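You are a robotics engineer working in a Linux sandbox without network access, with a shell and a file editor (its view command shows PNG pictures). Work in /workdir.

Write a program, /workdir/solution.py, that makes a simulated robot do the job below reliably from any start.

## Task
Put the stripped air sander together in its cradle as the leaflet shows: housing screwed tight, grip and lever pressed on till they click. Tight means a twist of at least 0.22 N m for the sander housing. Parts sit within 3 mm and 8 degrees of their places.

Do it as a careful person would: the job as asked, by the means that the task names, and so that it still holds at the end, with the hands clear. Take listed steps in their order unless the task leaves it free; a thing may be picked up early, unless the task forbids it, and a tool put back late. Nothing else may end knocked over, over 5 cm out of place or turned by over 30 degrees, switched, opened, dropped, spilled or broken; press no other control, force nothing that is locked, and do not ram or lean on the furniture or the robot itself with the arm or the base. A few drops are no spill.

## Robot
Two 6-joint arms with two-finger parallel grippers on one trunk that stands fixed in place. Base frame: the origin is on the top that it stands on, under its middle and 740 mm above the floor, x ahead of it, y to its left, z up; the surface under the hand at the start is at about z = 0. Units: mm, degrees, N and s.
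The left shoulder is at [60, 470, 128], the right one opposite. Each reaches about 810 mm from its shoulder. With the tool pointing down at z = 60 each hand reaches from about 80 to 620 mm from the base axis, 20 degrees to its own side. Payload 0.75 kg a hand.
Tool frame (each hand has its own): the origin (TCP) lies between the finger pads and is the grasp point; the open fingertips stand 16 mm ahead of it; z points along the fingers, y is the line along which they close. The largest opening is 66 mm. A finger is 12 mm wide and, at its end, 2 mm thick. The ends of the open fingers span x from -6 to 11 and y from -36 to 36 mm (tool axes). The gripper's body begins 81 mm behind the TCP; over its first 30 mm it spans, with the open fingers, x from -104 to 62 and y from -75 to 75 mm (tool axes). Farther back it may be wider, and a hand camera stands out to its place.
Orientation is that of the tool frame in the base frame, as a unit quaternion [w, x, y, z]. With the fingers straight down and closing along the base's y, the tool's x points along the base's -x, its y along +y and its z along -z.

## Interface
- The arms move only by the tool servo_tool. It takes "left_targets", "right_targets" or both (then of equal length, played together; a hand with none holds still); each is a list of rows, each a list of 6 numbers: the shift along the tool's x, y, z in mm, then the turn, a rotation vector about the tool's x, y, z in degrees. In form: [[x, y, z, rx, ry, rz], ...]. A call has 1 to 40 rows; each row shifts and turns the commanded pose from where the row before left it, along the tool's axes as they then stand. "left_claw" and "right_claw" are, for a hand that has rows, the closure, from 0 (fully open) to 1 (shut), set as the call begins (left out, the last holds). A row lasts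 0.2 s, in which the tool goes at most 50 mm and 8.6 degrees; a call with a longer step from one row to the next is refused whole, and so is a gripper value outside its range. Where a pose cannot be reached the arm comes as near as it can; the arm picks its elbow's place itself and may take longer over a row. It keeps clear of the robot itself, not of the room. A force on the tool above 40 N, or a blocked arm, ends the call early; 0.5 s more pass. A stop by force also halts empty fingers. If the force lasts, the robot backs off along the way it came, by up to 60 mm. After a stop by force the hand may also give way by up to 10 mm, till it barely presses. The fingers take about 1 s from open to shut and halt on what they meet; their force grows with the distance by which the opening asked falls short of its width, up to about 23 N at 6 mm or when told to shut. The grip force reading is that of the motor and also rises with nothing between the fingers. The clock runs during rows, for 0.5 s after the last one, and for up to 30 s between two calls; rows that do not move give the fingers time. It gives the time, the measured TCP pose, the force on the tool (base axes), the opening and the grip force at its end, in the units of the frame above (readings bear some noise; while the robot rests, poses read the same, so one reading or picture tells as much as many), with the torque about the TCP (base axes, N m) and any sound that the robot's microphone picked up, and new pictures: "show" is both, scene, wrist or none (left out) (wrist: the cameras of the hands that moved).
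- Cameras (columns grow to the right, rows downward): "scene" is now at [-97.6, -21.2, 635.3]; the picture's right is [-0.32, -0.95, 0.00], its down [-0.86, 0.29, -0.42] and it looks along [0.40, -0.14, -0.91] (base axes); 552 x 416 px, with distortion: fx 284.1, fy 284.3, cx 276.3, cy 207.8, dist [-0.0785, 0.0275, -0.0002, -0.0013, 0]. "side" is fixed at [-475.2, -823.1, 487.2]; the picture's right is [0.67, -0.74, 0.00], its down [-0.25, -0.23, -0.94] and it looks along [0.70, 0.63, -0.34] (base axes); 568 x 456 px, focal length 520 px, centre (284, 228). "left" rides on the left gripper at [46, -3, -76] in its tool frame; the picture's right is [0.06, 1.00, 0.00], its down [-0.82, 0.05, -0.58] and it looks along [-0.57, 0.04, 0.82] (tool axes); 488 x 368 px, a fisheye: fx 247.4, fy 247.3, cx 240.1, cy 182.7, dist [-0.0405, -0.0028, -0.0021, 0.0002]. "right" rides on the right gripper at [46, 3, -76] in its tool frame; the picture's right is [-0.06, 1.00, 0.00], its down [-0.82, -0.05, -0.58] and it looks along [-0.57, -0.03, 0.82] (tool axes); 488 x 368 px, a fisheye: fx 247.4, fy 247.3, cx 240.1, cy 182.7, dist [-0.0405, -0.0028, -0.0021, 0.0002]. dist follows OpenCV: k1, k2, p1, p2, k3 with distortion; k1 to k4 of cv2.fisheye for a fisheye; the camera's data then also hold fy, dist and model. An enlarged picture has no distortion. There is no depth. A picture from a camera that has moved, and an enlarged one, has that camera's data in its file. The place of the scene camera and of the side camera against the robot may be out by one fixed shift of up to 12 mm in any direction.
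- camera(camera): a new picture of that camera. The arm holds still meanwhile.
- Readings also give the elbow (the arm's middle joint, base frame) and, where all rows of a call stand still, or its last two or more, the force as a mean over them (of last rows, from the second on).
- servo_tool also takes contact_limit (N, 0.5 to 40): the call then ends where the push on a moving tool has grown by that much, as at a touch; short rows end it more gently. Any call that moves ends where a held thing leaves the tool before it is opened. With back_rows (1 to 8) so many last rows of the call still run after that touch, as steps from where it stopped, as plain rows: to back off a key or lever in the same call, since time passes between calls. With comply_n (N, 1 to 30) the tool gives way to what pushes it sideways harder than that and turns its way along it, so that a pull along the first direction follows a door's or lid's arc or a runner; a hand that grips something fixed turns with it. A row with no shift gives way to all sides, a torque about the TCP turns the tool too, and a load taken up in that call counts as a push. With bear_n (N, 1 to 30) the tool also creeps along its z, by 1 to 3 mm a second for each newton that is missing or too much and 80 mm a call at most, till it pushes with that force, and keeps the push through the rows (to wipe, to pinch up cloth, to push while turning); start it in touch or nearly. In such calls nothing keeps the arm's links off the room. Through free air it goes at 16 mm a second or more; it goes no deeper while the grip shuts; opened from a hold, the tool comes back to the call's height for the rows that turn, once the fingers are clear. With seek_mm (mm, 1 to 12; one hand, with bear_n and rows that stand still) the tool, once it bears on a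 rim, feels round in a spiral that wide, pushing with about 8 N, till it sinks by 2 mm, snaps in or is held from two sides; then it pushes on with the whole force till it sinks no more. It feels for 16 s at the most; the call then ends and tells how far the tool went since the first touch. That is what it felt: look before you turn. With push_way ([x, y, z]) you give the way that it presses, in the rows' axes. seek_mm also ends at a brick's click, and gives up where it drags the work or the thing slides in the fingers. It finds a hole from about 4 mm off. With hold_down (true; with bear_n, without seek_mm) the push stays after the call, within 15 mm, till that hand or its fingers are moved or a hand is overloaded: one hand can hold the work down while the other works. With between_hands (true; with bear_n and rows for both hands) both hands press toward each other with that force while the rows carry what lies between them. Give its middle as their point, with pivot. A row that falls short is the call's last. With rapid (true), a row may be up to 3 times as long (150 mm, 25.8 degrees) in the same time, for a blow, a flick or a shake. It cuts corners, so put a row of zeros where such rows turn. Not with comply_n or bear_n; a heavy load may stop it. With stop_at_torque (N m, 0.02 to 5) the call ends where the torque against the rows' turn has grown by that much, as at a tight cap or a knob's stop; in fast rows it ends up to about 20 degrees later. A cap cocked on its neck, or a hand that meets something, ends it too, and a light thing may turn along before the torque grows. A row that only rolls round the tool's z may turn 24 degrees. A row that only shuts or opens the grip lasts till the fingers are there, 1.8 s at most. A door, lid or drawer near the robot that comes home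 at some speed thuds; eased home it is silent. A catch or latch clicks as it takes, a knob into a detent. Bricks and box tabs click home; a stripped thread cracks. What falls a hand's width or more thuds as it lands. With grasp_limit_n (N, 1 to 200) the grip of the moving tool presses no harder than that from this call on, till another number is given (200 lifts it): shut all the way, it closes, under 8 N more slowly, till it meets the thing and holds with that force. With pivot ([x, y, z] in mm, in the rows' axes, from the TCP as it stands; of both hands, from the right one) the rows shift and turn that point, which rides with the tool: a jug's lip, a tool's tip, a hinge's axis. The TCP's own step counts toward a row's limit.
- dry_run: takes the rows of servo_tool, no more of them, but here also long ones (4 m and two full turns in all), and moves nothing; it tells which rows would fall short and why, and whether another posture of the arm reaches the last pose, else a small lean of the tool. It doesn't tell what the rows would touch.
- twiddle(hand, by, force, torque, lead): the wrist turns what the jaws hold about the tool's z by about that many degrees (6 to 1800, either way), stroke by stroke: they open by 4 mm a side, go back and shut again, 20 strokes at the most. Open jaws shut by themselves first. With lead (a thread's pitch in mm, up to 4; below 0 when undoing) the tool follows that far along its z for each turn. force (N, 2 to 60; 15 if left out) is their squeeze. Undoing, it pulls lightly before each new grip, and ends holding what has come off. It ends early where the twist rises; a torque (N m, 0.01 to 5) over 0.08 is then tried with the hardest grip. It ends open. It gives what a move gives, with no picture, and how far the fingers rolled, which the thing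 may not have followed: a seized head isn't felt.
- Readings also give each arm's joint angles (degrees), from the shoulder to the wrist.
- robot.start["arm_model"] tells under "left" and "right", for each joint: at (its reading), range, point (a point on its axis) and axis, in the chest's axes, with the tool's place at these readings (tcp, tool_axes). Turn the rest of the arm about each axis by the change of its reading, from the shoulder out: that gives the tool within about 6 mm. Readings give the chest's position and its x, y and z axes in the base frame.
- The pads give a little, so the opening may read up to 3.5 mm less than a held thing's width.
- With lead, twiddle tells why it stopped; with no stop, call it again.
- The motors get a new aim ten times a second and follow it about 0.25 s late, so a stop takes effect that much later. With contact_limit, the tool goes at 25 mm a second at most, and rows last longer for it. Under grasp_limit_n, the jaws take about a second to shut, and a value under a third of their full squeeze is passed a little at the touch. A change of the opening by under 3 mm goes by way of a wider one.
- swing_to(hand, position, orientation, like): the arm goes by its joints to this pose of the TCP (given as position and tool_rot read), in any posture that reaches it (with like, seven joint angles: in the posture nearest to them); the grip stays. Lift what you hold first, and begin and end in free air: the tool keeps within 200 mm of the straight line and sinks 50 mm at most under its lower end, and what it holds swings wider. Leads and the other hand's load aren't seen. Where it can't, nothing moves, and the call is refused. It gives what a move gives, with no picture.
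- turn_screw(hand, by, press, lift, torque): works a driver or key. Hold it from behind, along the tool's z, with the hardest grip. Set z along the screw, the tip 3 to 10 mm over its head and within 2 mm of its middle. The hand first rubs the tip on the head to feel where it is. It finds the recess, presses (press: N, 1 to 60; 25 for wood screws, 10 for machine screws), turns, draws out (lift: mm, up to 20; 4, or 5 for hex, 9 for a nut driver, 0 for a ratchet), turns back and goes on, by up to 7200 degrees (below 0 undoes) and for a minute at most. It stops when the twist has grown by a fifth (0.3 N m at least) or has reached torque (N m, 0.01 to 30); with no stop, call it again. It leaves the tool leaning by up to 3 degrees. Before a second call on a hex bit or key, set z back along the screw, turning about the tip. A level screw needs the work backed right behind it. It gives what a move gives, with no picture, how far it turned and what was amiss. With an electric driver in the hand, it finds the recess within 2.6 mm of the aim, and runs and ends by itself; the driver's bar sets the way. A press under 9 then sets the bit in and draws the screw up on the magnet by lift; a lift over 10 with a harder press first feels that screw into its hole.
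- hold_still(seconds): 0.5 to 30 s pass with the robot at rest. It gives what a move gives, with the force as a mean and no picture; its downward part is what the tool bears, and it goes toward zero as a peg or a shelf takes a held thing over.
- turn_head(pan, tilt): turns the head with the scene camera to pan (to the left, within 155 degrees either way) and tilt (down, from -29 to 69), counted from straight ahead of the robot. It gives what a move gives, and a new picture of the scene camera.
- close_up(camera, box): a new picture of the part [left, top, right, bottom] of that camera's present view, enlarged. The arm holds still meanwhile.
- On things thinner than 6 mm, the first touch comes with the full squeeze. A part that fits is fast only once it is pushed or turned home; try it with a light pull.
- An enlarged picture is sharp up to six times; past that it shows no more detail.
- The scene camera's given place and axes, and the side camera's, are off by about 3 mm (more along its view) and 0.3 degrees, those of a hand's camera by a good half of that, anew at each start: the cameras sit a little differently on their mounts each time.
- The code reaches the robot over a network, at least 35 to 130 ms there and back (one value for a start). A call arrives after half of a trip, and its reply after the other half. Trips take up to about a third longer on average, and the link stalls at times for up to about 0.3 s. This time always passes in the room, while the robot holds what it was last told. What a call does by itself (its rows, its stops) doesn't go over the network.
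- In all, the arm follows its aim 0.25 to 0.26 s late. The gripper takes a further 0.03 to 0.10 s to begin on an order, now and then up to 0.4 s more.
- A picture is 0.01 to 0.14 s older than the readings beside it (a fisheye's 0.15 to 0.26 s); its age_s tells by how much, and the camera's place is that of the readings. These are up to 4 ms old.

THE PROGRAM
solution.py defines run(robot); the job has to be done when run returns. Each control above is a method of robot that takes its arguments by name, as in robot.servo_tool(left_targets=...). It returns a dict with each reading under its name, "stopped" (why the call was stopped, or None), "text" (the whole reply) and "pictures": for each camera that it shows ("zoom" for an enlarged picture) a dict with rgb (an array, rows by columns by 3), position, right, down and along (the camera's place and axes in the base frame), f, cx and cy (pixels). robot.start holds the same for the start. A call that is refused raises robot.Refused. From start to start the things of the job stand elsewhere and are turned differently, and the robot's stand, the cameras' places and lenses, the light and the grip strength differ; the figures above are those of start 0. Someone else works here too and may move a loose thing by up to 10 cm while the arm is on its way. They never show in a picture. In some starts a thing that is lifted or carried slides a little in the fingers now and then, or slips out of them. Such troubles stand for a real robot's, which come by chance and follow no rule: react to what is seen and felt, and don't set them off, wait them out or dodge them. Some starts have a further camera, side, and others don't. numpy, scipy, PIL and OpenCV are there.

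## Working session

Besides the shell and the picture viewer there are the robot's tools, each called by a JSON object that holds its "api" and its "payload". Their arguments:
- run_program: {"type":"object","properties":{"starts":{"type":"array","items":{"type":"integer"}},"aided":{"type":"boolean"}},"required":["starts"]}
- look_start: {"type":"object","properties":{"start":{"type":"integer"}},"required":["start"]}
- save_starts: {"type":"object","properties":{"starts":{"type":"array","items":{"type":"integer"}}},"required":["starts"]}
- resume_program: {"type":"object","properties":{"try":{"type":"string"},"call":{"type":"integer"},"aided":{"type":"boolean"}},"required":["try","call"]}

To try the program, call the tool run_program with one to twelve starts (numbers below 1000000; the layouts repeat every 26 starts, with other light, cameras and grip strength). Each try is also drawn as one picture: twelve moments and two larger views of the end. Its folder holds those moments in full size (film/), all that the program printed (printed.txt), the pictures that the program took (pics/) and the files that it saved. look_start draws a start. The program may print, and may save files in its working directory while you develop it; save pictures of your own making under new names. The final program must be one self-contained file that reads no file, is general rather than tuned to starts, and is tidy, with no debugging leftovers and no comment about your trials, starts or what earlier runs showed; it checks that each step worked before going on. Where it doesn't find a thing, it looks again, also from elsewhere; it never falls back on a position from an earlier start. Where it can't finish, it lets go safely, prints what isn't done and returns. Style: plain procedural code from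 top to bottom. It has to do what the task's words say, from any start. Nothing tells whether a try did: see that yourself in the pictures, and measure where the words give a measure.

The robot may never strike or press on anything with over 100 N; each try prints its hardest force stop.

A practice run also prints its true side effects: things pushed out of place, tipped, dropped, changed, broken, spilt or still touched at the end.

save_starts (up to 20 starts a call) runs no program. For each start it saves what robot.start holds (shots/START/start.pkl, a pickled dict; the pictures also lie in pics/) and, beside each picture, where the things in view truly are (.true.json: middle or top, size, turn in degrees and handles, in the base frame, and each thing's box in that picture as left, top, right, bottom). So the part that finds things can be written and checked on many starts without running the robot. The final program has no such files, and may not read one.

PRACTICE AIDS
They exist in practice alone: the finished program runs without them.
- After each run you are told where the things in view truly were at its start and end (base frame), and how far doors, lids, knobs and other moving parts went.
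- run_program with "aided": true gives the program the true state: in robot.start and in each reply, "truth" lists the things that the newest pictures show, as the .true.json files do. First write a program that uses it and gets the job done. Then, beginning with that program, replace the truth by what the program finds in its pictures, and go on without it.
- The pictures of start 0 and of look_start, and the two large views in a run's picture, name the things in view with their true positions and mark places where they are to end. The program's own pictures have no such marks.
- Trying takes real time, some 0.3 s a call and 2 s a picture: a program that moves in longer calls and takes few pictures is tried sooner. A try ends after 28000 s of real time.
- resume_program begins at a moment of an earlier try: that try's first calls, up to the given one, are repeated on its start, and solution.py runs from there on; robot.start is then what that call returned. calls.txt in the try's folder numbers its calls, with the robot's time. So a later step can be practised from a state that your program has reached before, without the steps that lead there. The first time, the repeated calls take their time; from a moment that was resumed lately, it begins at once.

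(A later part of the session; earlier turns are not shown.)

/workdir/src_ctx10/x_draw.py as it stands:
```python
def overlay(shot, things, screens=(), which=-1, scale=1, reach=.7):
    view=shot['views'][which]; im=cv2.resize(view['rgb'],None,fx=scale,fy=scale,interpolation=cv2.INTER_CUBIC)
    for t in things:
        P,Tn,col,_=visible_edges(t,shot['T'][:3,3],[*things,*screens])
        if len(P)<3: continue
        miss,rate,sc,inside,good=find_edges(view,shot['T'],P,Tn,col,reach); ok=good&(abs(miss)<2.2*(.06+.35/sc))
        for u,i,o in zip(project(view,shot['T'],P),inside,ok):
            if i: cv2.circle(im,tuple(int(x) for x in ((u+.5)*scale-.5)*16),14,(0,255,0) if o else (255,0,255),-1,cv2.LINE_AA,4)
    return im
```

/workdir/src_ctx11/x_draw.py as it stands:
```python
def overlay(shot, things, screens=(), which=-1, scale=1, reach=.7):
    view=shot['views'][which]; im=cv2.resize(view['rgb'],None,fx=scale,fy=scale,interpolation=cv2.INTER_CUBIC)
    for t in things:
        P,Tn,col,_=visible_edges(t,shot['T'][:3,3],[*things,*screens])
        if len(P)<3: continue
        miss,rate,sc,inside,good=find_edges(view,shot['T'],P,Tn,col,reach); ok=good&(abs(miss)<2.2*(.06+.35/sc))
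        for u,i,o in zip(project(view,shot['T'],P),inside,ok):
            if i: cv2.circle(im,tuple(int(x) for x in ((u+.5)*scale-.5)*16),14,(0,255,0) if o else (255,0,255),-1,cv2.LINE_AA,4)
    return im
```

```bash
cd /workdir && cat src/g_parts.py
```

```text
# ---------------------------------------------------------------- finding parts

def detail(thing):
    return apply(thing['T'], thing['model']['middle']), thing['model']['radius'] + 10


def loose(kind, T, sideways, up, tilt, twist):
    return body(kind, T, (sideways, sideways, up, tilt, tilt, twist * bool(MODELS[kind]['period'])))


def surroundings(arm, shot):
    return [hand_in(arm, shot), *(body(name, T) for name, T in arm['places'].items())]


def rust_at(shot, T, points):
    """How much of the vanes' colour a shot shows at points of a thing at T."""
    view = shot['views'][-1]
    return sample(view, project(view, shot['T'], apply(T, points)[None]), 1)[0, :, 3]


def vane_rust(shot, T):
    """Bright light can bleach a vane's top, so its sides count as well."""
    return np.percentile(rust_at(shot, T, list(itertools.product(range(-4, 5), (-1.2, 0, 1.2), range(9, 22, 3)))), 80)


def is_there(shot, part, least):
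    """Whether a fitted part is truly there: a vane tells by its colour, the two plates differ by the pocket."""
    if part['kind'] == 'vane':
        return part['match'] > least and vane_rust(shot, part['T']) > 12
    if 'plate' in part['kind'] and part['match'] > least:
        plate = body('upper plate', part['T'])
        fit(shot, [plate], (1.0,))
        return (plate['matches'][1] > 0.45) == (part['kind'] == 'upper plate')
    return part['match'] > least


def is_found(shot, part):
    """Whether a search has truly found a part: much of it has to be in view."""
    shape = part['model']
    return part['seen'] > sum(len(edge[0]) for edge in shape['edges']) / 2 and is_there(shot, part, shape['least'])


def confirm(arm, shot, kind, guess):
    """The pose of a part of this kind that a shot shows near a guess, or None."""
    part = loose(kind, guess, 3, 0.3, 0, 6) if tilt_of(guess) < 1 else loose(kind, guess, 3, 2, 2, 6)
    fit(shot, [part], (3, 2, 1.5, 1, 0.7), surroundings(arm, shot))
    return part['T'] if is_found(shot, part) else None


def candidates(view, eye, kind, middle, levels):
    """Scores and poses of what looks like a part of this kind, on any of these levels near middle."""
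    yaws = np.arange(0, MODELS[kind]['period'] or 1, 6)
    return [found for z in levels for found in scan(view, eye, [kind], middle, 135, 1.5, yaws, z)[:3] if found[0] > 0.3]


def look_down(arm, point):
    hand = arm['hand']
    view = viewpoint(point, bearing_from(hand, point), lean_to_reach(hand, point), 185)
    move(arm, raised(tool_pose(arm), 10), view, pace=40, opening=66)
    if arm['adrift']:
        swing(arm, view)
    return dict(look(arm, (point, 135)), slack=np.zeros(6))


def park(arm):
    if norm(tool_pose(arm)[:3, 3] - PARKED[arm['hand']][:3, 3]) > 40:
        move(arm, raised(tool_pose(arm), max(10, 200 - height(arm))), PARKED[arm['hand']], pace=40)
        with contextlib.suppress(arm['robot'].Refused):
            swing(arm, PARKED[arm['hand']])


def likely_places(arm, kind, levels):
    """Look over the whole table with the head camera; gives places that may hold the part, best first."""
    robot, found = arm['robot'], []
    park(arm)
    view = robot.turn_head(pan=-10, tilt=62)['pictures']['scene']
    eye = camera_pose(view)
    for x, y in itertools.product((110, 350), (-500, -260, -20, 220)):
        zoom = enlarge(robot, 'scene', view, eye, np.array([x, y, 20.0]), 165)
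        found += candidates(zoom, eye, kind, (x, y), levels)
    places = []
    for _, T in sorted(found, key=lambda pair: -pair[0]):
        if all(norm(T[:3, 3] - place) > 70 for place in places):
            places.append(T[:3, 3])
    return places[:4]


def refit(shot, kind, guess, screens):
    """Fit a part that may be tilted and turned any way, from a rough guess."""
    part, spins = loose(kind, guess, 5, 8, 6, 20), np.arange(0, MODELS[kind]['period'], 4)
    fit(shot, [part], (4, 3, 2, 2, 1.5, 1), screens)
    if len(spins) and kind != 'lever' and part['match'] > 0.4:
        for _, spun in scan(shot['views'][-1], inv(part['T']) @ shot['T'], [kind], (0, 0), 1, 1, spins)[:1]:
            part['T'] = part['T'] @ spun
    fit(shot, [part], (2, 1.5, 1, 0.7), screens)
    return part


def askew_fits(arm, kind, place):
    """Fits of a part at any height near a place, level or tilted."""
    shot = look_down(arm, np.r_[place[:2], 35])
    screens = surroundings(arm, shot)
    for z, tilts in itertools.product(range(10, 125, 16), ([np.zeros(3)], ring(17, 0, n=6), ring(34, 0, n=10))):
        attitudes = [turn(tilt) @ rz(yaw) for tilt in tilts for yaw in range(0, MODELS[kind]['period'] or 1, 12)]
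        for guess in hunt(shot, kind, np.r_[place[:2], z], 60, attitudes)[:2 + len(attitudes) // 80]:
            part = refit(shot, kind, guess, screens)
            if tilt_of(part['T']) < 50 and 0 < detail(part)[0][2] < 150 and is_found(shot, part):
                yield part


def find_askew(arm, kind, spots):
    """The pose of a part that has come to rest askew near one of these spots."""
    best = {'match': 0}
    for spot in spots:
        fits = [part for place in spot + ring(35, 0, n=3) for part in askew_fits(arm, kind, place)]
        best = max([best, *fits], key=lambda part: part['match'])
        if best['match'] > 0.85:
            break
    if not best['match']:
        raise Mishap(f'cannot find the {kind}')
    return best['T']


def find_standing(arm, kind, levels, hints):
    """Look where the hand has laid a part, then at the hints, then everywhere; None if it stands on none of the levels."""
    if (laid := arm['laid'].get(kind)) is not None:
        if (T := confirm(arm, look_down(arm, laid[:3, 3]), kind, laid)) is not None:
            return T
    for places in hints, None:
        for place in likely_places(arm, kind, levels) if places is None else places:
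            shot = look_down(arm, np.r_[place[:2], levels[0] + 10])
            for z in levels:
                for _, guess in candidates(shot['views'][-1], shot['T'], kind, place, [z]):
                    if (T := confirm(arm, shot, kind, guess)) is not None:
                        return T
    return None


def find(arm, kind, levels, hints=()):
    """The pose of a part; if it doesn't stand, it may lie near a spot where something went wrong, or near its place."""
    T, spots = find_standing(arm, kind, levels, hints), [*arm['trouble spots'][::-1], *hints[:1]]
    if T is None and kind == 'rotor' and stand_rotor(arm, spots):
        T = find_standing(arm, kind, levels, hints)
    return find_askew(arm, kind, spots) if T is None else T


def find_holder(arm):
    """Look at the vane holder and note where it is now; gives the shot."""
    places = arm['places']
    shot = look_down(arm, places['holder'][:3, 3])
    for _, guess in scan(shot['views'][0], shot['T'], ['holder'], places['holder'][:2, 3], 130, 3, np.arange(0, 180, 3))[:2]:
        holder = loose('holder', guess, 5, 0, 0, 3)
        fit(shot, [holder], (5, 3, 2, 1, 0.8), [hand_in(arm, shot)])
        if holder['match'] > 0.7:
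            places['holder'] = holder['T']
            return shot
    raise Mishap('cannot find the vane holder')


def find_vane(arm):
    """Of the vanes in the holder, the one that is farthest from the shoulder; None if it is empty."""
    shot = find_holder(arm)
    stands = [arm['places']['holder'] @ flat(x, 0, 10) for x in range(-64, 65, 32)]
    least = max(12, *(vane_rust(shot, T) / 2 for T in stands))
    for stand in sorted(stands, key=lambda T: -norm(T[:3, 3] - shoulder(arm['hand']))):
        if vane_rust(shot, stand) > least:
            return stand
    return None


def rusty_patches(shot, middle):
    """Where a shot shows the vanes' colour, on the level of middle and near it."""
    grid = square(middle, 60, 2)
    rusty = rust_at(shot, np.eye(4), grid.reshape(-1, 3)).reshape(grid.shape[:2]) > 15
    count, labels = cv2.connectedComponents(np.uint8(rusty))
    return [grid[labels == k].mean(0) for k in range(1, count) if (labels == k).sum() > 4]


def floor_behind(places, eye, point):
    """The height of what the eye sees at a point: the motor, the housing, a board or the table."""
    for name, half, z in (('cradle', (25, 25), 79), ('housing', (29, 29), 64), ('holder', (80, 20), 16.2),
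                          ('cradle', (95, 80), 12), ('rest', (65, 60), 12)):
        if (abs(apply(inv(places[name]), behind(eye, point, z + 2))[:2]) < half).all():
            return z
    return 0


def find_fallen_vane(arm, housing):
    """A vane that has fallen near a spot where something went wrong, whichever side is up."""
    for spot in arm['trouble spots'][::-1]:
        for place in np.r_[spot[:2], 16] + np.vstack([[0, 0, 0], ring(70, 0, n=3)]):
            shot = look_down(arm, place)
            eye, kinds, fits = shot['T'][:3, 3], ('vane', 'lying vane', 'vane on edge'), []
            for patch, kind, yaw in itertools.product(rusty_patches(shot, place), kinds, range(0, 180, 30)):
                z = floor_behind(dict(arm['places'], housing=housing), eye, patch)
                fits.append(loose(kind, flat(*behind(eye, patch, z + MODELS[kind]['height'] / 2)[:2], z, yaw), 3, 0.5, 0, 20))
                fit(shot, fits[-1:], (3, 2, 1.5, 1, 0.6, 0.4), surroundings(arm, shot))
            if any(part['match'] > 0.72 for part in fits):
                return max(fits, key=lambda part: part['match'])
    raise Mishap('cannot find the vane that is missing')


def measure(arm, kind, T):
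    """Where a part that should be near T truly is; one that has fallen may be tilted or lie on top of something."""
    part = loose(kind, T, 4, 0.5, 5, 4) if kind == 'vane' else loose(kind, T, 4, 3, 5 * (tilt_of(T) > 1), 5)
    shot = dict(look(arm, detail(part)), slack=np.zeros(6))
    screens, reaches = surroundings(arm, shot), (4, 3, 2, 1, 0.6, 0.4, 0.4)
    fit(shot, [part], reaches, screens)
    if part['match'] < (0.85 if tilt_of(T) > 6 else part['model']['least']):
        for rise, tilt in itertools.product((0, 12), (np.zeros(3), *ring(14, 0, n=4))):
            other = loose(kind, frame(turn(tilt) @ T[:3, :3], behind(shot['T'][:3, 3], T[:3, 3], T[2, 3] + rise)), 5, 8, 8, 8)
            fit(shot, [other], reaches, screens)
            part = other if other['match'] > max(part['match'], 0.75) else part
    if not is_there(shot, part, 0.5):
        raise Mishap(f'the {kind} is no longer where it was')
    return part['T']


def facing(kind, T, yaw):
    """Of the poses in which a part looks the same as in T, the one turned nearest to yaw."""
    period = MODELS[kind]['period']
    return T @ flat(yaw=yaw - yaw_of(T) - (wrap(yaw - yaw_of(T), period) if period else 0))


def upright(T, z):
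    """T set upright about the point of its axis at height z."""
    return flat(*apply(T, [0, 0, z]) - z * UP, yaw_of(T))


# ---------------------------------------------------------------- handling parts
# A grasp is the tool's pose in the frame of a part.  arm['load'] is the kind of part in the fingers and
# arm['held'] its pose in the tool frame.  built holds the kind and the pose on the cradle of each part of the work.

SNAP_FITS = ('grip', 'lever')
SLIPS = ((0, 0), (4, 0), (8, 0), (-4, 0), (0, 9), (0, -9), (4, 9), (4, -9))


def holding(arm):
    width = MODELS[arm['load']]['width'] if arm['load'] else np.inf
    return max(width - 4.5, 0.8) < arm['gap'] < width + 1.5


def take_hold(arm, kind, T, grasp):
    """Come down on a part that is at T, along its axis, and shut the fingers on it."""
    tips = grasp @ FINGERTIPS
    if settle(arm, T @ raised(tips, MODELS[kind]['height'] + 10 - tips[2, 3]), within=1.0):
        lower(arm, (T @ tips)[2, 3], axis=T[:3, 2])
    if height(arm) > (T @ tips)[2, 3] + 3:
        raise Blocked(f'cannot get the fingers round the {kind}')
    ease(arm)
    set_fingers(arm, 0)
    arm['load'], arm['held'] = kind, inv(tool_pose(arm)) @ T
    if not holding(arm):
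        raise Mishap(f'the fingers have missed the {kind}')


def reach_for(arm, kind, T, grasp):
    """Go to a thing that was seen at T, measure it from close by and take hold of it; gives its pose.

    The hand follows the tilt of a thing that lies askew; a vane or the grip rights itself in the fingers.
    """
    def to_take(pose):
        return upright(pose, level) if tilt_of(pose) < 6 or kind in ('vane', 'grip') else pose

    shape, level = MODELS[kind], apply(grasp, TIP)[2]
    over = to_take(T) @ raised(grasp, shape['height'] - level + 15)
    move(arm, raised(over, 30), over, pace=40, opening=shape['width'] + 12)
    T = to_take(measure(arm, kind, T))
    take_hold(arm, kind, T, grasp)
    return T


def drag(arm, kind, T, grasp, step):
    reach_for(arm, kind, T, grasp)
    move(arm, moved(tool_pose(arm), np.r_[step, 0, 0, 0]), pace=4)
    let_go(arm, 80)


def pick(arm, kind, T, grasp):
    T = reach_for(arm, kind, T, grasp)
    if arm['home'] is None:
        arm['home'] = T
    move(arm, raised(tool_pose(arm), 55), pace=10)
    if not holding(arm):
        raise Mishap(f'the {kind} has slipped out of the fingers')


def best_fit(shot, parts, screens):
    """Fit guesses at a part, the likeliest first, till one is good; gives the best."""
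    best = None
    for part in parts:
        fit(shot, [part], (3, 2, 1, 0.6, 0.4, 0.4), screens)
        if best is None or part['match'] > best['match'] + 0.03:
            best = part
        if best['match'] > part['model']['good']:
            break
    return best


def sight_work(arm, built, guide, part):
    """Take a shot of the work and of a part at it; correct the arm's model, the foot's pose and the guide's.

    Gives the shot and what may hide the part in it.
    """
    cradle = body('cradle', arm['places']['cradle'])
    work = {name: body(kind, cradle['T'] @ T) for name, (kind, T) in built.items()}
    for name in {'foot', guide}:
        work[name]['slack'] = np.array([1, 1, 0, 0, 0, 0.7] if name == 'foot' else [1, 1, 1, 0, 0, 4.0])
    marks = [cradle, *(thing for thing in work.values() if thing['slack'].any())]
    shot = look(arm, (cradle['T'][:3, 3] + 30 * UP, 110), detail(part))
    fit(shot, marks, (4, 3, 2, 1, 0.6, 0.5), [hand_in(arm, shot), part, *(t for t in work.values() if not t['slack'].any())])
    if cradle['match'] < 0.5:
        raise Mishap('cannot make out the cradle')
    believe(arm, shot)
    shot['slack'] = np.zeros(6)
    if guide == 'rotor' and work[guide]['match'] < 0.75:
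        turned = (dict(work[guide], T=work[guide]['T'] @ flat(yaw=yaw)) for yaw in (0, 12, -12, 24, -24, 36))
        work[guide] = best_fit(shot, turned, [hand_in(arm, shot), part, work['foot']])
    for name in {'foot', guide}:
        if work[name]['match'] > 0.5:
            built[name] = (built[name][0], inv(cradle['T']) @ work[name]['T'])
    return shot, [hand_in(arm, shot), *work.values()]


def placed(arm, built, name):
    return arm['places']['cradle'] @ built[name][1]


def check_held(arm, built, guide):
    """Measure where the tool is against the work, and how the part sits in the fingers."""
    kind = arm['load']
    if not holding(arm):
        raise Mishap('the part has slipped out of the fingers')
    shot, screens = sight_work(arm, built, guide, body(kind, tool_pose(arm) @ arm['held']))
    tips = tool_pose(arm) @ FINGERTIPS
    guesses = (raised(tips @ frame(ry(tilt), -TIP @ ry(tilt).T) @ arm['held'], -drop)
               for drop, tilt in SLIPS if kind != 'vane' or not tilt)
    part = best_fit(shot, (loose(kind, T, 2, 1.5, 3, 3) for T in guesses), [dict(screens[0], model=hand_model(arm['gap'] + 2.6))])
    if part['match'] < 0.65 * part['model']['good']:
        raise Mishap(f'cannot make out the {kind} in the fingers')
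    arm['held'] = inv(tool_pose(arm)) @ part['T']


def resting_poses(shot, kind, T):
    """Guesses at a part that should be at T, but may stand proud or be turned."""
    yaws = np.arange(0, MODELS[kind]['period'], 2)
    for z in (0, 4, 9, 15, 22, 30, 38):
        yield raised(T, z)
        if len(yaws):
            for _, turned in scan(shot['views'][-1], shot['T'], [kind], T[:2, 3], 1, 1, yaws, T[2, 3] + z)[:1]:
                yield facing(kind, turned, yaw_of(T))


def inspect(arm, kind, built, guide, seat, grasp):
    """Where a part that should be at seat, on the guide, truly is; None if it isn't on the work."""
    T = placed(arm, built, guide) @ seat
    view = raised(T @ grasp, max(118, T[2, 3] + MODELS[kind]['height'] + 22) - apply(T @ grasp, TIP)[2])
    if norm(between(tool_pose(arm), view)) > 12:
        move(arm, raised(tool_pose(arm), max(0, apply(view, TIP)[2] - height(arm))), raised(view, 10), view)
    shot, screens = sight_work(arm, built, guide, body(kind, T))
    T = placed(arm, built, guide) @ seat
    part = best_fit(shot, (loose(kind, guess, 1, 3, 2, 5) for guess in resting_poses(shot, kind, T)), screens)
    return part['T'] if is_there(shot, part, 0.55) and part['T'][2, 3] > T[2, 3] - 4 else None


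def feed(arm, z):
    """Lower the held part to about height z, wiggling it where it catches; if it then sinks too far, it is drawn back."""
    for push, radius in ((4, 3), (7, 5), (10, 0)):
        if lower(arm, z, arm['held'], push, 3.5) or height(arm, arm['held']) < z + 2.5 or arm['snapped']:
            return True
        if not radius or not holding(arm):
            return False
        wiggle(arm, radius)
        if (sunk := z - height(arm, arm['held'])) > 1 and not arm['snapped']:
            move(arm, raised(tool_pose(arm), sunk + 2), pace=4)


def press_home(arm):
    """Press the held part on till it is heard to snap in."""
    for _ in range(7):
        if arm['snapped'] or strain(arm) > 11 or slide(arm, -2 * UP, pace=1.5)['stopped']:
            break
    return arm['snapped']


def insert(arm, built, guide, seat, entry, end):
    """Bring the held part over its seat on the guide, and down from height entry, where it meets the work, to end."""
    def hovering(clear):
        T = placed(arm, built, guide) @ seat
        return raised(T, entry + clear - T[2, 3])

    kind, high = arm['load'], hovering(15) @ inv(arm['held'])
    move(arm, raised(tool_pose(arm), max(0, high[2, 3] - 10 - tool_pose(arm)[2, 3])), raised(high, 15), high)
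    for _ in range(4):
        check_held(arm, built, guide)
        if settle(arm, hovering(4), arm['held']) and feed(arm, end) and (kind not in SNAP_FITS or press_home(arm)):
            return
        ease(arm)
        move(arm, raised(tool_pose(arm), 18 + entry - height(arm, arm['held'])), pace=10)
    raise Mishap(f'the {kind} does not go in')


def let_go(arm, z):
    """Open the fingers a little and draw them straight up to height z."""
    width = max(arm['gap'], MODELS[arm['load']]['width'] if arm['load'] else 0)
    ease(arm)
    set_fingers(arm, width + np.clip(width, 5, 8))
    arm['load'] = None
    move(arm, raised(tool_pose(arm), max(z - height(arm), 2)), pace=10)


def put_down(arm, T):
    """Set the held part down at T, by the arm's model alone, and draw the hand up."""
    over = raised(T, 30) @ inv(arm['held'])
    move(arm, raised(tool_pose(arm), 20), raised(over, 80), over)
    settle(arm, raised(T, 10), arm['held'])
    arm['laid'][arm['load']] = T
    feed(arm, T[2, 3] - 1)
    let_go(arm, height(arm) + 55)


def stand_rotor(arm, spots):
    """If the rotor lies on its side near one of these spots, tip it onto its end on the tray."""
    kind, attitudes = 'lying rotor', [rz(yaw) for yaw in range(0, 180, 10)]
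    for place in (place for spot in spots for place in spot + ring(35, 0, n=3)):
        shot = look_down(arm, np.r_[place[:2], 22])
        guesses = [T for z in (16, 28) for T in hunt(shot, kind, np.r_[place[:2], z], 110, attitudes, 1.5)[:4]]
        rotor = best_fit(shot, (loose(kind, T, 3, 0.5, 0, 10) for T in guesses), surroundings(arm, shot))
        if is_found(shot, rotor):
            pick(arm, kind, facing(kind, rotor['T'], bearing_from('left', rotor['T'][:3, 3])), tool_at([0, 0, 12], 0, -10))
            room = max(apply(arm['places']['tray'], ring(40, 30, n=2)), key=lambda point: norm(point - shoulder('left')))
            put_down(arm, flat(*room, bearing_from('left', room)) @ frame(ry(-58)) @ flat(z=-16))
            return True
    return False


def retrieve(arm, kind, T, grasp):
    """Pick up a round part that has fallen; if it has to be taken from another side, go by way of its first place."""
    for spin in 0, 60, -60:
        try:
            pick(arm, kind, T, flat(yaw=spin) @ grasp)
        except Blocked:
            let_go(arm, height(arm) + 40)
            continue
        if spin:
            put_down(arm, arm['home'])
            pick(arm, kind, arm['home'], grasp)
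        return
    raise Mishap(f'cannot get at the {kind} from any side')


def free_hand(arm):
    """After a mishap: note the spot, put a part that is still held back where it came from, and withdraw the arm."""
    spot = tool_pose(arm)[:3, 3]
    if height(arm) < 185 and all(norm((spot - other)[:2]) > 40 for other in arm['trouble spots']):
        arm['trouble spots'].append(spot)
    if holding(arm) and arm['home'] is not None:
        put_down(arm, arm['home'])
    let_go(arm, 150)
    park(arm)


def sits_right(kind, T, goal):
    """Whether a part is in its place; the rotor is free to spin, and a snap fit has to be heard."""
    limits = (2, 2, 1.6, 3, 3, 45 if kind == 'rotor' else 7)
    return T is not None and kind not in SNAP_FITS and (abs(between(goal, T)) < limits).all()


def install(arm, built, name, kind, guide, seat, grasp, entry, end, levels, hints=(), yaw=None):
    """One try at fetching a part and putting it at seat, on the guide; an earlier try may have left it on the work.

    The hand takes it facing yaw, or else straight ahead, as nearly as the part allows.
    """
    T = inspect(arm, kind, built, guide, seat, grasp) if arm['brought'] == name else None
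    if not sits_right(kind, T, placed(arm, built, guide) @ seat):
        if T is None:
            T = find(arm, kind, levels, hints)
            T = facing(kind, T, (bearing_from(arm['hand'], T[:3, 3]) if yaw is None else yaw) - wrap(yaw_of(grasp) + 180))
        (pick if arm['home'] is None or kind == 'lever' else retrieve)(arm, kind, T, grasp)
        arm['brought'], arm['snapped'] = name, False
        insert(arm, built, guide, seat, entry, end)
        let_go(arm, max(118, end + MODELS[kind]['height'] + 20))
        if kind in SNAP_FITS:
            T = placed(arm, built, guide) @ seat
        elif not sits_right(kind, T := inspect(arm, kind, built, guide, seat, grasp), placed(arm, built, guide) @ seat):
            raise Mishap(f'the {kind} does not sit right')
    built[name] = (kind, inv(arm['places']['cradle']) @ T)


def clear_of(floor, grasp):
    """The least height of a part at which the fingers that hold it stay clear of a floor."""
    return floor + 1.5 - apply(grasp, TIP)[2] + 5 * abs(grasp[2, 0])
```

```bash
cd /workdir && ls runs/050_start190; ls runs/050_start190/film runs/050_start190/pics | head -30; ls runs/050_start190/pics | wc -l; grep -n "" runs/050_start190/calls.txt | sed -n 470,560p; cat build.py; cat src/t_top.py; cat src/x_dev.py; cat src/y_drop.py; cat p.sh
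```

```text
calls.txt
film
film.png
pics
printed.txt
solution.py
runs/050_start190/film:
00_0s.png
01_48s.png
02_83s.png
03_139s.png
04_219s.png
05_306s.png
06_472s.png
07_615s.png
08_789s.png
09_989s.png
10_1138s.png
11_1355s.png

runs/050_start190/pics:
000_left.json
000_left.png
000_right.json
000_right.png
000_scene.json
000_scene.png
000_side.json
000_side.png
003_scene.json
003_scene.png
004_zoom.json
004_zoom.png
005_zoom.json
005_zoom.png
006_zoom.json
572
470:470 618.2 s servo_tool
471:471 619.6 s servo_tool
472:472 620.8 s servo_tool
473:473 625.2 s servo_tool
474:474 626.0 s swing_to
475:475 630.7 s servo_tool
476:476 630.8 s camera
477:477 630.9 s close_up
478:478 631.0 s close_up
479:479 641.0 s servo_tool
480:480 641.8 s swing_to
481:481 643.0 s turn_head
482:482 643.1 s close_up
483:483 643.9 s close_up
484:484 644.7 s close_up
485:485 645.5 s close_up
486:486 646.4 s close_up
487:487 647.2 s close_up
488:488 648.0 s close_up
489:489 648.7 s close_up
490:490 654.9 s servo_tool
491:491 655.0 s camera
492:492 655.1 s close_up
493:493 658.8 s servo_tool
494:494 658.9 s camera
495:495 659.0 s close_up
496:496 663.2 s servo_tool
497:497 663.3 s camera
498:498 663.4 s close_up
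499:499 669.4 s servo_tool
500:500 669.5 s camera
501:501 669.6 s close_up
502:502 674.0 s servo_tool
503:503 674.1 s camera
504:504 674.2 s close_up
505:505 704.8 s servo_tool
506:506 704.9 s camera
507:507 705.0 s close_up
508:508 736.6 s servo_tool
509:509 736.7 s camera
510:510 736.8 s close_up
511:511 766.2 s servo_tool
512:512 767.5 s servo_tool
513:513 768.7 s servo_tool
514:514 771.7 s servo_tool
515:515 772.5 s swing_to
516:516 777.1 s servo_tool
517:517 777.2 s camera
518:518 777.3 s close_up
519:519 777.4 s close_up
520:520 787.3 s servo_tool
521:521 788.1 s swing_to
522:522 789.2 s turn_head
523:523 789.3 s close_up
524:524 790.1 s close_up
525:525 790.9 s close_up
526:526 791.6 s close_up
527:527 792.5 s close_up
528:528 793.2 s close_up
529:529 794.0 s close_up
530:530 794.8 s close_up
531:531 799.1 s servo_tool
532:532 799.2 s camera
533:533 799.3 s close_up
534:534 803.5 s servo_tool
535:535 803.6 s camera
536:536 803.7 s close_up
537:537 809.7 s servo_tool
538:538 809.8 s camera
539:539 809.9 s close_up
540:540 812.3 s servo_tool
541:541 812.4 s camera
542:542 812.5 s close_up
543:543 816.9 s servo_tool
544:544 817.0 s camera
545:545 817.1 s close_up
546:546 846.9 s servo_tool
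547:547 847.0 s camera
548:548 847.1 s close_up
549:549 878.7 s servo_tool
550:550 878.8 s camera
551:551 878.9 s close_up
552:552 909.9 s servo_tool
553:553 911.1 s servo_tool
554:554 912.4 s servo_tool
555:555 915.4 s servo_tool
556:556 916.2 s swing_to
557:557 920.8 s servo_tool
558:558 920.9 s camera
559:559 921.0 s close_up
560:560 921.1 s close_up
"""python3 build.py [job.py ...] [final] [state.pkl] [only=1,2,3]"""
import sys,glob,base64,zlib,pickle
args=sys.argv[1:]; final='final' in args; extra=[a for a in args if a.endswith('.py')]
s='\n\n\n'.join(open(f).read().strip('\n') for f in sorted(glob.glob('src/[a-h]_*.py'))+extra)+'\n'
if not final:
    st=[a for a in args if a.endswith('.pkl')]; only=[a[5:] for a in args if a.startswith('only=')]
    s+='\nRESUME='+(repr(base64.b64encode(zlib.compress(open(st[0],'rb').read()))) if st else 'None')+'\nONLY='+(f'[{only[0]}]' if only else 'None')+'\n'+open('src/x_dev.py').read()
    if 'drops' in args: s+=open('src/y_drop.py').read()
    if st: print('resume at call',pickle.load(open(st[0],'rb'))[1])
open('solution.py','w').write(s); compile(s,'solution.py','exec'); print(len(s.split('\n')),'lines')
import random
def tru(arm,name):
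    arm['robot'].camera(camera='scene'); v=[t for t in DEV['truth'] if t['name']==name]
    return v[0] if v else None
def record(bench,arm,name,tag):
    park(arm); t=tru(arm,name); DEV['sum'].append(f"{tag} {t and (t['centre'],t['tilt'])}")
def odd(bench):
    if 'odd' not in DEV: t=tru(bench['right'],'paddle lever'); DEV['odd']=t['tilt']>10; DEV['R']=random.Random(int(bench['right']['places']['holder'][0,3]*100))
    return DEV['odd']
def lay_rotor(bench,name):
    if odd(bench): return
    arm=take_turn(bench,'left'); R=DEV['R']; T=find(arm,'rotor',(18,),[arm['places']['tray'][:3,3]]); b=bearing_from('left',T[:3,3])
    T=facing('rotor',T,b); pick(arm,'rotor',T,tool_at([0,0,11],0,-15)); DEV['home']=arm['home']
    goal=apply(arm['places']['tray'],[R.choice([-40,40]),0,12+19]) if R.random()<.7 else np.r_[apply(arm['places']['tray'],[0,0,0])[:2]+[150,-40],19]
    put_down(arm,flat(*goal,b+R.uniform(-100,100))@frame(ry(-60))@flat(z=-11)); record(bench,arm,'slotted rotor','laid')
    arm['trouble spots'].append(goal+[R.uniform(-45,45),R.uniform(-45,45),50]); arm['laid'].clear()
def fetch_rotor(bench,name):
    if odd(bench): return
    arm=take_turn(bench,'left'); arm['home']=DEV['home']; T=find(arm,'rotor',(18,12,0),[arm['places'][b][:3,3] for b in('tray','cradle')]); record(bench,arm,'slotted rotor',f'found {T[:3,3]}')
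    retrieve(arm,'rotor',facing('rotor',T,bearing_from('left',T[:3,3])),tool_at([0,0,16],0,10)); put_down(arm,DEV['home']); record(bench,arm,'slotted rotor','end')
def when_odd(step):
    def f(bench,name):
        if odd(bench): step(bench,name); record(bench,bench['right'],'paddle lever',name)
    return f
STEPS=[STEPS[0],('lay rotor',lay_rotor),('fetch rotor',fetch_rotor)]+[(s[0],when_odd(s[1])) for s in STEPS if s[0] in('housing','securing the lever','grip','lever rest','lever')]
def try_step(bench,name,step,*details,inner=try_step):
    def limited(*a):
        if sum(' c' in s and ':' in s for s in DEV['sum'])>=2: raise RuntimeError('enough')
        return step(*a)
    return inner(bench,name,limited,*details)
import pickle, time, base64, zlib
from PIL import Image
np.set_printoptions(precision=2,suppress=True,linewidth=200)
DEV=dict(n=0,calls=0,log=[],t=0,tag='')
_fit=fit
def slim(shot): return dict(shot,views=[{k:v for k,v in w.items() if isinstance(k,str)} for w in shot['views']])
def bare(t): return {k:v for k,v in t.items() if k!='model'}
def fit(shot,things,reaches,screens=()):
    before=dict(shot=slim(shot),things=[bare(t) for t in things],reaches=reaches,screens=[bare(t) for t in screens],tag=DEV['tag'],gap=DEV.get('gap'),call=DEV['calls'])
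    _fit(shot,things,reaches,screens)
    DEV['n']+=1; name=f"f{DEV['n']:03d}_{things[-1]['kind'].replace(' ','')}"
    before['after']=dict(T=shot['T'],things=[bare(t) for t in things])
    if DEV.get('quiet',(0,0))[0]==DEV['calls'] and DEV['quiet'][1]>14 and things[-1]['match']<.7: return
    DEV['quiet']=(DEV['calls'],DEV['quiet'][1]+1 if DEV.get('quiet',(0,0))[0]==DEV['calls'] else 0); pickle.dump(before,open(name+'.pkl','wb'))
    print(f"   [{name} c{DEV['calls']}]",between(before['shot']['T'],shot['T']) if shot['slack'].any() else '',*[f"{t['kind']} m{t['match']:.2f}/{t['seen']} {between(b['T'],t['T']) if t['slack'].any() else ''}" for t,b in zip(things,before['things'])])
_hand_model=hand_model
def hand_model(gap): DEV['gap']=gap; return _hand_model(gap)
_settle=settle
def settle(arm,goal,point=FINGERTIPS,*a,**k):
    c=DEV['calls']; DEV['watch']=(arm,goal,point,[]); ok=_settle(arm,goal,point,*a,**k); W=DEV.pop('watch')[3]
    print(f"   settle c{DEV['calls']} {ok}",*[w[:3].round(1) for w in W],W[-1][3:].round(1)); DEV['goal']=goal; return ok
_note=note
def note(arm,reply):
    r=_note(arm,reply)
    if 'watch' in DEV: a,g,p,W=DEV['watch']; W.append(between(g,tool_pose(a)@p))
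    return r
_lower=lower
def lower(arm,z,point=FINGERTIPS,*a,**k):
    g=DEV.get('goal',tool_pose(arm)@point); g=raised(g,z-g[2,3]); DEV['watch']=(arm,g,point,[]); ok=_lower(arm,z,point,*a,**k); W=DEV.pop('watch')[3]
    print(f"   lower to {z:.1f} c{DEV['calls']} {ok}",*[w[:3].round(1) for w in W],W[-1][3:].round(1) if W else '','F',DEV['last'].get(arm['hand']+'_force')); return ok
class Spy:
    def __init__(s,r): s.r=r; s.start=r.start; s.Refused=r.Refused
    def __getattr__(s,name):
        def call(**kw):
            DEV['calls']+=1; r=getattr(s.r,name)(**kw); DEV['t']=r.get('time_s',DEV['t'])
            if 'time_s' in r and 'left_force' in r: DEV['last']=r
            if 'truth' in r: DEV['truth']=r['truth']
            extra=[l for l in r['text'].split('\n') if not l.startswith(('time_s','left_','right_','chest','head pan','taken','left joints allow','right joints allow'))]
            if extra and name not in('camera','close_up'): print(f"   <{name} c{DEV['calls']}>",*extra,sep=' | ')
            return r
        return call
def snap(name,camera,point,radius):
    r=DEV['robot']; v=r.camera(camera=camera)['pictures'][camera]
    Image.fromarray(enlarge(r,camera,v,camera_pose(v),np.array(point,float),radius)['rgb']).save(name+'.png')
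def keep(bench,k,tag=''):
    def strip(a): return {x:(dict(y,rgb=y['rgb']*0) if x=='lens' else y) for x,y in a.items() if x!='robot'}
    pickle.dump((k,DEV['calls'],{x:(strip(y) if x in SIDE else y) for x,y in bench.items() if x!='robot'}),open(f'state_{k}{tag}.pkl','wb')); print(f"== step {k}{tag} at call {DEV['calls']} t {DEV['t']}")
def logged(name,show):
    f=globals()[name]
    def g(*a,**k):
        r=f(*a,**k); print(f"   {name} c{DEV['calls']}",show(r,*a)); return r
    globals()[name]=g
logged('take_hold',lambda r,arm,*a:arm['gap'])
logged('check_held',lambda r,arm,*a:(arm['held'][:3,3],arm['held'][2,:3],arm['gap']))
logged('inspect',lambda r,arm,kind,built,guide,seat,grasp:(kind,None if r is None else between(placed(arm,built,guide)@seat,r),None if r is None else between(placed(arm,built,'foot'),r)[[2,5]]))
logged('roll',lambda r,arm,*a:(round(arm['q'][5],1),r['right_moment'][2]))
logged('read_rotor',lambda r,bench:(r,bench['empty'],round(yaw_of(bench['built']['rotor'][1]),1)))
logged('wiggle',lambda r,arm,*a:a)
logged('press_home',lambda r,arm:(r,round(height(arm,arm['held']),1),DEV['last']['right_force']))
_try=try_step
if RESUME is not None:
    def new_arm(robot,hand): return {'robot':robot}
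NAMES=[s[0] for s in STEPS]; DEV['sum']=[]
def try_step(bench,name,step,*details):
    k=NAMES.index(name)
    if RESUME is not None and 'resumed' not in DEV:
        DEV['resumed'],DEV['calls'],old=pickle.loads(zlib.decompress(base64.b64decode(RESUME))); DEV['last']=bench['robot'].start
        for x,y in old.items():
            if x in SIDE: bench[x].update(y); bench[x].setdefault('trouble spots',[])
            else: bench[x]=y
    if k<DEV.get('resumed',0) or (k and ONLY is not None and k not in ONLY): return True
    keep(bench,k); DEV['bench'],DEV['k']=bench,k
    def spy(*a):
        try: return step(*a)
        except Exception as e: DEV['sum'].append(f"{name} c{DEV['calls']}: {e}"); raise
    return _try(bench,name,spy,*details)
_run=run
def run(robot):
    t0=time.time(); DEV['robot']=Spy(robot)
    try: _run(DEV['robot'])
    except Exception as e:
        import traceback; tb=traceback.extract_tb(e.__traceback__); DEV['sum'].append(f"FAILED {e!r} {[(f.name,f.lineno) for f in tb[2:]]}")
    print(' '*2600); print('real',round(time.time()-t0),'|',' | '.join(filter(None,DEV['sum']))[:900])

if RESUME is not None:
    _fh=free_hand
    def free_hand(arm):
        _fh(arm); DEV['frees']=DEV.get('frees',0)+1
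        if DEV['frees']>=2: raise RuntimeError('enough')
import random
_send0,_take0,_try1,_feed0,_free0=send,take_hold,try_step,feed,free_hand
def plan(robot):
    seed=int(sum(abs(v) for v in robot.start['pictures']['scene']['position'])*1000); R=random.Random(seed); DEV['R']=R
    a,b=R.random()<.5,R.random()<.5
    DEV['drops']={15,17}|({1,2} if b else {3,4})|({R.randint(6,10)} if a else {11,12})|({13} if R.random()<.5 else set())
    DEV['skip']={14}|({11,12} if a else {5,6,7,8,9,10}); print('plan',DEV['drops'])
def take_hold(arm,kind,*a):
    _take0(arm,kind,*a)
    if DEV['k'] in DEV['drops'] and kind not in('holder','collar'): DEV['drops'].discard(DEV['k']); DEV['fuse']=DEV['R'].randint(4,42); DEV['rows']=0
def drop(arm,rest):
    kind=arm['load']; at=(tool_pose(arm)@arm['held'])[:3,3]; n=DEV.pop('fuse'); arm['load']=None
    _send0(arm,(list(rest)+[arm['told'] if not len(rest) else rest[-1]]*3)[:3],min(arm['gap']+7,66))
    DEV['dropped']=(kind,at,DEV['rows']); raise Mishap(f"DROP {kind}")
def send(arm,commands,opening=None,**o):
    if 'fuse' in DEV and arm['load']:
        n=DEV['fuse']-DEV['rows']
        if n<len(commands):
            if n>0: _send0(arm,commands[:n]); DEV['rows']+=n
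            drop(arm,commands[max(n,0):])
        DEV['rows']+=len(commands)
    return _send0(arm,commands,opening,**o)
def feed(arm,z):
    if 'fuse' in DEV: drop(arm,[])
    return _feed0(arm,z)
NAME={'bearing':'bearing','lower plate':'plate','upper plate':'plate'}
def free_hand(arm):
    _free0(arm)
    if 'dropped' in DEV:
        kind,at,n=DEV.pop('dropped'); r=DEV['robot']; k=DEV['k']
        v=r.camera(camera='scene')['pictures']['scene']; z=enlarge(r,'scene',v,camera_pose(v),np.r_[at[:2],30],110); Image.fromarray(z['rgb']).save(f'drop_{k}.png')
        near=[t for t in DEV.get('truth',[]) if NAME.get(kind,kind) in t['name'] and 'rest' not in t['name'] and 'holder' not in t['name']]
        print('DROPPED',k,kind,'row',n,'from',at.round(),[{x:y for x,y in t.items() if x not in('box','handles','name')} for t in near]); keep(DEV['bench'],k,'d')
def try_step(bench,name,step,*details):
    k=NAMES.index(name)
    if k==0: plan(bench['robot'])
    if k in DEV['skip']: return True
    DEV['bench'],DEV['k']=bench,k; keep(bench,k)
    for attempt in range(4):
        try: step(bench,name,*details); print('OK',name,attempt); DEV['sum'].append(f'{k}ok{attempt}'*bool(attempt)); bench[bench['working']].update(home=None,snapped=False); break
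        except Exception as e:
            print(f'{name}: {e!r}'); DEV.pop('fuse',None)
            try: free_hand(bench[bench['working']])
            except Exception as e: print('free',repr(e))
    else: DEV['sum'].append(f'{k}FAIL'); bench[bench['working']].update(brought=None,home=None)
    return True
#!/bin/bash
# p.sh run start [from-step] : compact print
grep -v '^$\|^~~' runs/$1_start$2/printed.txt | sed -n "/== step ${3:-0} /,\$p" | cut -c1-${4:-230}
```

View /workdir/start0/pics/000_scene.png

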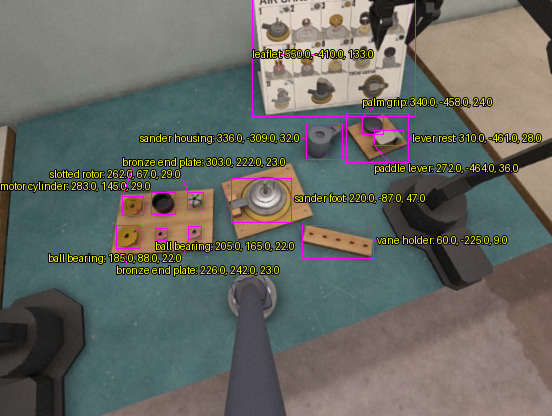

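```bash
cd /workdir && sed -n 385,450p runs/050_start190/calls.txt | tr '\n' ';'; echo; ls runs/050_start190/pics/*.png | sed 's/.*\///' | awk -F_ '$1>385 && $1<470' | tr '\n' ' '; cat mont.py; cat sh.py; cat lib.py; cat ed.py
```

```text
385 504.0 s servo_tool;386 505.2 s servo_tool;387 506.4 s servo_tool;388 507.4 s servo_tool;389 508.4 s servo_tool;390 510.4 s servo_tool;391 513.2 s servo_tool;392 518.2 s servo_tool;393 518.3 s camera;394 518.4 s close_up;395 518.5 s close_up;396 520.9 s servo_tool;397 523.1 s servo_tool;398 524.4 s servo_tool;399 525.6 s servo_tool;400 526.8 s servo_tool;401 528.0 s servo_tool;402 529.2 s servo_tool;403 530.2 s servo_tool;404 531.7 s servo_tool;405 533.7 s servo_tool;406 533.8 s camera;407 533.9 s close_up;408 534.0 s close_up;409 537.4 s servo_tool;410 537.5 s camera;411 537.6 s close_up;412 540.2 s servo_tool;413 540.3 s camera;414 540.4 s close_up;415 542.7 s servo_tool;416 544.1 s servo_tool;417 545.5 s servo_tool;418 546.7 s servo_tool;419 547.7 s servo_tool;420 549.7 s servo_tool;421 552.4 s servo_tool;422 556.4 s servo_tool;423 556.5 s camera;424 556.6 s close_up;425 556.7 s close_up;426 559.0 s servo_tool;427 561.2 s servo_tool;428 563.4 s servo_tool;429 564.6 s servo_tool;430 565.8 s servo_tool;431 567.0 s servo_tool;432 568.2 s servo_tool;433 569.2 s servo_tool;434 570.3 s servo_tool;435 571.5 s servo_tool;436 572.9 s servo_tool;437 574.7 s servo_tool;438 574.8 s camera;439 574.9 s close_up;440 575.0 s close_up;441 580.6 s servo_tool;442 581.4 s swing_to;443 582.5 s turn_head;444 582.6 s close_up;445 583.4 s close_up;446 584.2 s close_up;447 585.0 s close_up;448 585.8 s close_up;449 586.6 s close_up;450 587.4 s close_up;
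387_right.png 388_zoom.png 398_right.png 399_zoom.png 400_zoom.png 415_right.png 416_zoom.png 417_zoom.png 421_left.png 422_zoom.png 425_left.png 426_zoom.png 437_left.png 438_zoom.png 439_zoom.png 451_left.png 452_zoom.png 453_zoom.png 455_left.png 456_zoom.png 458_left.png 459_zoom.png 469_left.png import sys
from PIL import Image
def mont(files, out, cols=2, scale=1.0):
    ims=[Image.open(f).convert('RGB') if isinstance(f,str) else Image.fromarray(f) for f in files]
    ims=[i.resize((int(i.width*scale),int(i.height*scale)),Image.LANCZOS) for i in ims]
    w=max(i.width for i in ims); h=max(i.height for i in ims)
    rows=(len(ims)+cols-1)//cols
    M=Image.new('RGB',(w*cols,h*rows))
    for k,i in enumerate(ims): M.paste(i,((k%cols)*w,(k//cols)*h))
    M.save(out)
if __name__=='__main__':
    mont(sys.argv[4:], sys.argv[1], int(sys.argv[2]), float(sys.argv[3]))
"""python3 sh.py cols scale which files... -> tmp/a.png"""
from lib import *
a=sys.argv[1:]; refit='refit' in a; mont([shown(f,int(a[2]),refit) for f in a[3:] if f!='refit'],'tmp/a.png',int(a[0]),float(a[1]))
"""dev: load the sources (without the job) for offline tests"""
import glob,pickle,json,time,sys
from PIL import Image
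from mont import mont
for f in sorted(glob.glob("/workdir/src/[a-h]_*.py")): exec(compile(open(f).read(),f,'exec'))
exec(open('/workdir/src/x_draw.py').read())
np.set_printoptions(precision=2,suppress=True,linewidth=200)
def load(f):
    d=pickle.load(open(f,'rb'))
    def dress(t): return dict(t,model=hand_model(d['gap']) if t['kind']=='hand' else MODELS[t['kind']])
    d['things']=[dress(t) for t in d['things']]; d['screens']=[dress(t) for t in d['screens']]; d['after']['things']=[dress(t) for t in d['after']['things']]; return d
def shown(f,which=-1,refit=False,scale=1):
    d=load(f)
    if refit: fit(d['shot'],d['things'],d['reaches'],d['screens']); sh,th=d['shot'],d['things']
    else: sh,th=dict(d['shot'],T=d['after']['T']),d['after']['things']
    im=overlay(sh,th,d['screens'],which if which<len(sh['views']) else -1,scale,d['reaches'][-1]); cv2.putText(im,f[5:-4].replace('_start','/')+f" {th[-1]['match']:.2f}",(3,14),0,.5,(255,255,255),1,cv2.LINE_AA); return im
def sub(f,a,b):
    f='/workdir/src/'+f; s=open(f).read(); assert s.count(a)==1,(f,a,s.count(a)); open(f,'w').write(s.replace(a,b))
def redo(f,start,end,new):
    f='/workdir/src/'+f; s=open(f).read(); a=s.index(start); b=s.index(end,a+1) if end else len(s); open(f,'w').write(s[:a]+new+s[b:])
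```

```bash
cd /workdir && ls runs/050_start190/pics/*.png | sed 's/.*\///' | awk -F_ '$1>469' | tr '\n' ' '; cat src/x_draw.py
```

```text
470_zoom.png 471_zoom.png 484_left.png 485_zoom.png 486_zoom.png 489_scene.png 490_zoom.png 491_zoom.png 492_zoom.png 493_zoom.png 494_zoom.png 495_zoom.png 496_zoom.png 497_zoom.png 499_right.png 500_zoom.png 502_right.png 503_zoom.png 523_right.png 524_zoom.png 525_zoom.png 528_scene.png 529_zoom.png 530_zoom.png 531_zoom.png 532_zoom.png 533_zoom.png 534_zoom.png 535_zoom.png 536_zoom.png 538_right.png 539_zoom.png 541_right.png 542_zoom.png 544_right.png 545_zoom.png 547_right.png 548_zoom.png 550_right.png 551_zoom.png 554_right.png 555_zoom.png 557_right.png 558_zoom.png 566_right.png 567_zoom.png 568_zoom.png 571_scene.png 572_zoom.png 573_zoom.png 574_zoom.png 575_zoom.png 576_zoom.png 577_zoom.png 578_zoom.png 579_zoom.png 581_right.png 582_zoom.png 584_right.png 585_zoom.png 587_right.png 588_zoom.png 590_right.png 591_zoom.png 593_right.png 594_zoom.png 597_right.png 598_zoom.png 600_right.png 601_zoom.png 609_right.png 610_zoom.png 611_zoom.png 614_scene.png 615_zoom.png 616_zoom.png 617_zoom.png 618_zoom.png 619_zoom.png 620_zoom.png 621_zoom.png 622_zoom.png 624_right.png 625_zoom.png 627_right.png 628_zoom.png 630_right.png 631_zoom.png 633_right.png 634_zoom.png 636_right.png 637_zoom.png 640_right.png 641_zoom.png 643_right.png 644_zoom.png 652_right.png 653_zoom.png 654_zoom.png 657_scene.png 658_zoom.png 659_zoom.png 660_zoom.png 661_zoom.png 662_zoom.png 663_zoom.png 664_zoom.png 665_zoom.png 667_right.png 668_zoom.png 670_right.png 671_zoom.png 673_right.png 674_zoom.png 676_right.png 677_zoom.png 679_right.png 680_zoom.png 683_right.png 684_zoom.png 686_right.png 687_zoom.png 695_right.png 696_zoom.png 697_zoom.png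 700_scene.png 701_zoom.png 702_zoom.png 703_zoom.png 704_zoom.png 705_zoom.png 706_zoom.png 707_zoom.png 708_zoom.png 710_right.png 711_zoom.png 713_right.png 714_zoom.png 716_right.png 717_zoom.png 719_right.png 720_zoom.png 722_right.png 723_zoom.png 725_right.png 726_zoom.png 729_right.png 730_zoom.png def overlay(shot, things, screens=(), which=-1, scale=1, reach=.7):
    view=shot['views'][which]; im=cv2.resize(view['rgb'],None,fx=scale,fy=scale,interpolation=cv2.INTER_CUBIC)
    for t in things:
        P,Tn,col,_=visible_edges(t,shot['T'][:3,3],[*things,*screens])
        if len(P)<3: continue
        miss,rate,sc,inside,good=find_edges(view,shot['T'],P,Tn,col,reach); ok=good&(abs(miss)<2.2*(.06+.35/sc))
        for u,i,o in zip(project(view,shot['T'],P),inside,ok):
            if i: cv2.circle(im,tuple(int(x) for x in ((u+.5)*scale-.5)*16),14,(0,255,0) if o else (255,0,255),-1,cv2.LINE_AA,4)
    return im
```

```bash
cd /workdir && P=runs/050_start190/pics; python3 mont.py tmp/a.png 4 0.8 $P/503_zoom.png $P/523_right.png $P/528_scene.png $P/538_right.png $P/541_right.png $P/550_right.png $P/554_right.png $P/557_right.png
```

```text
(no output)
```

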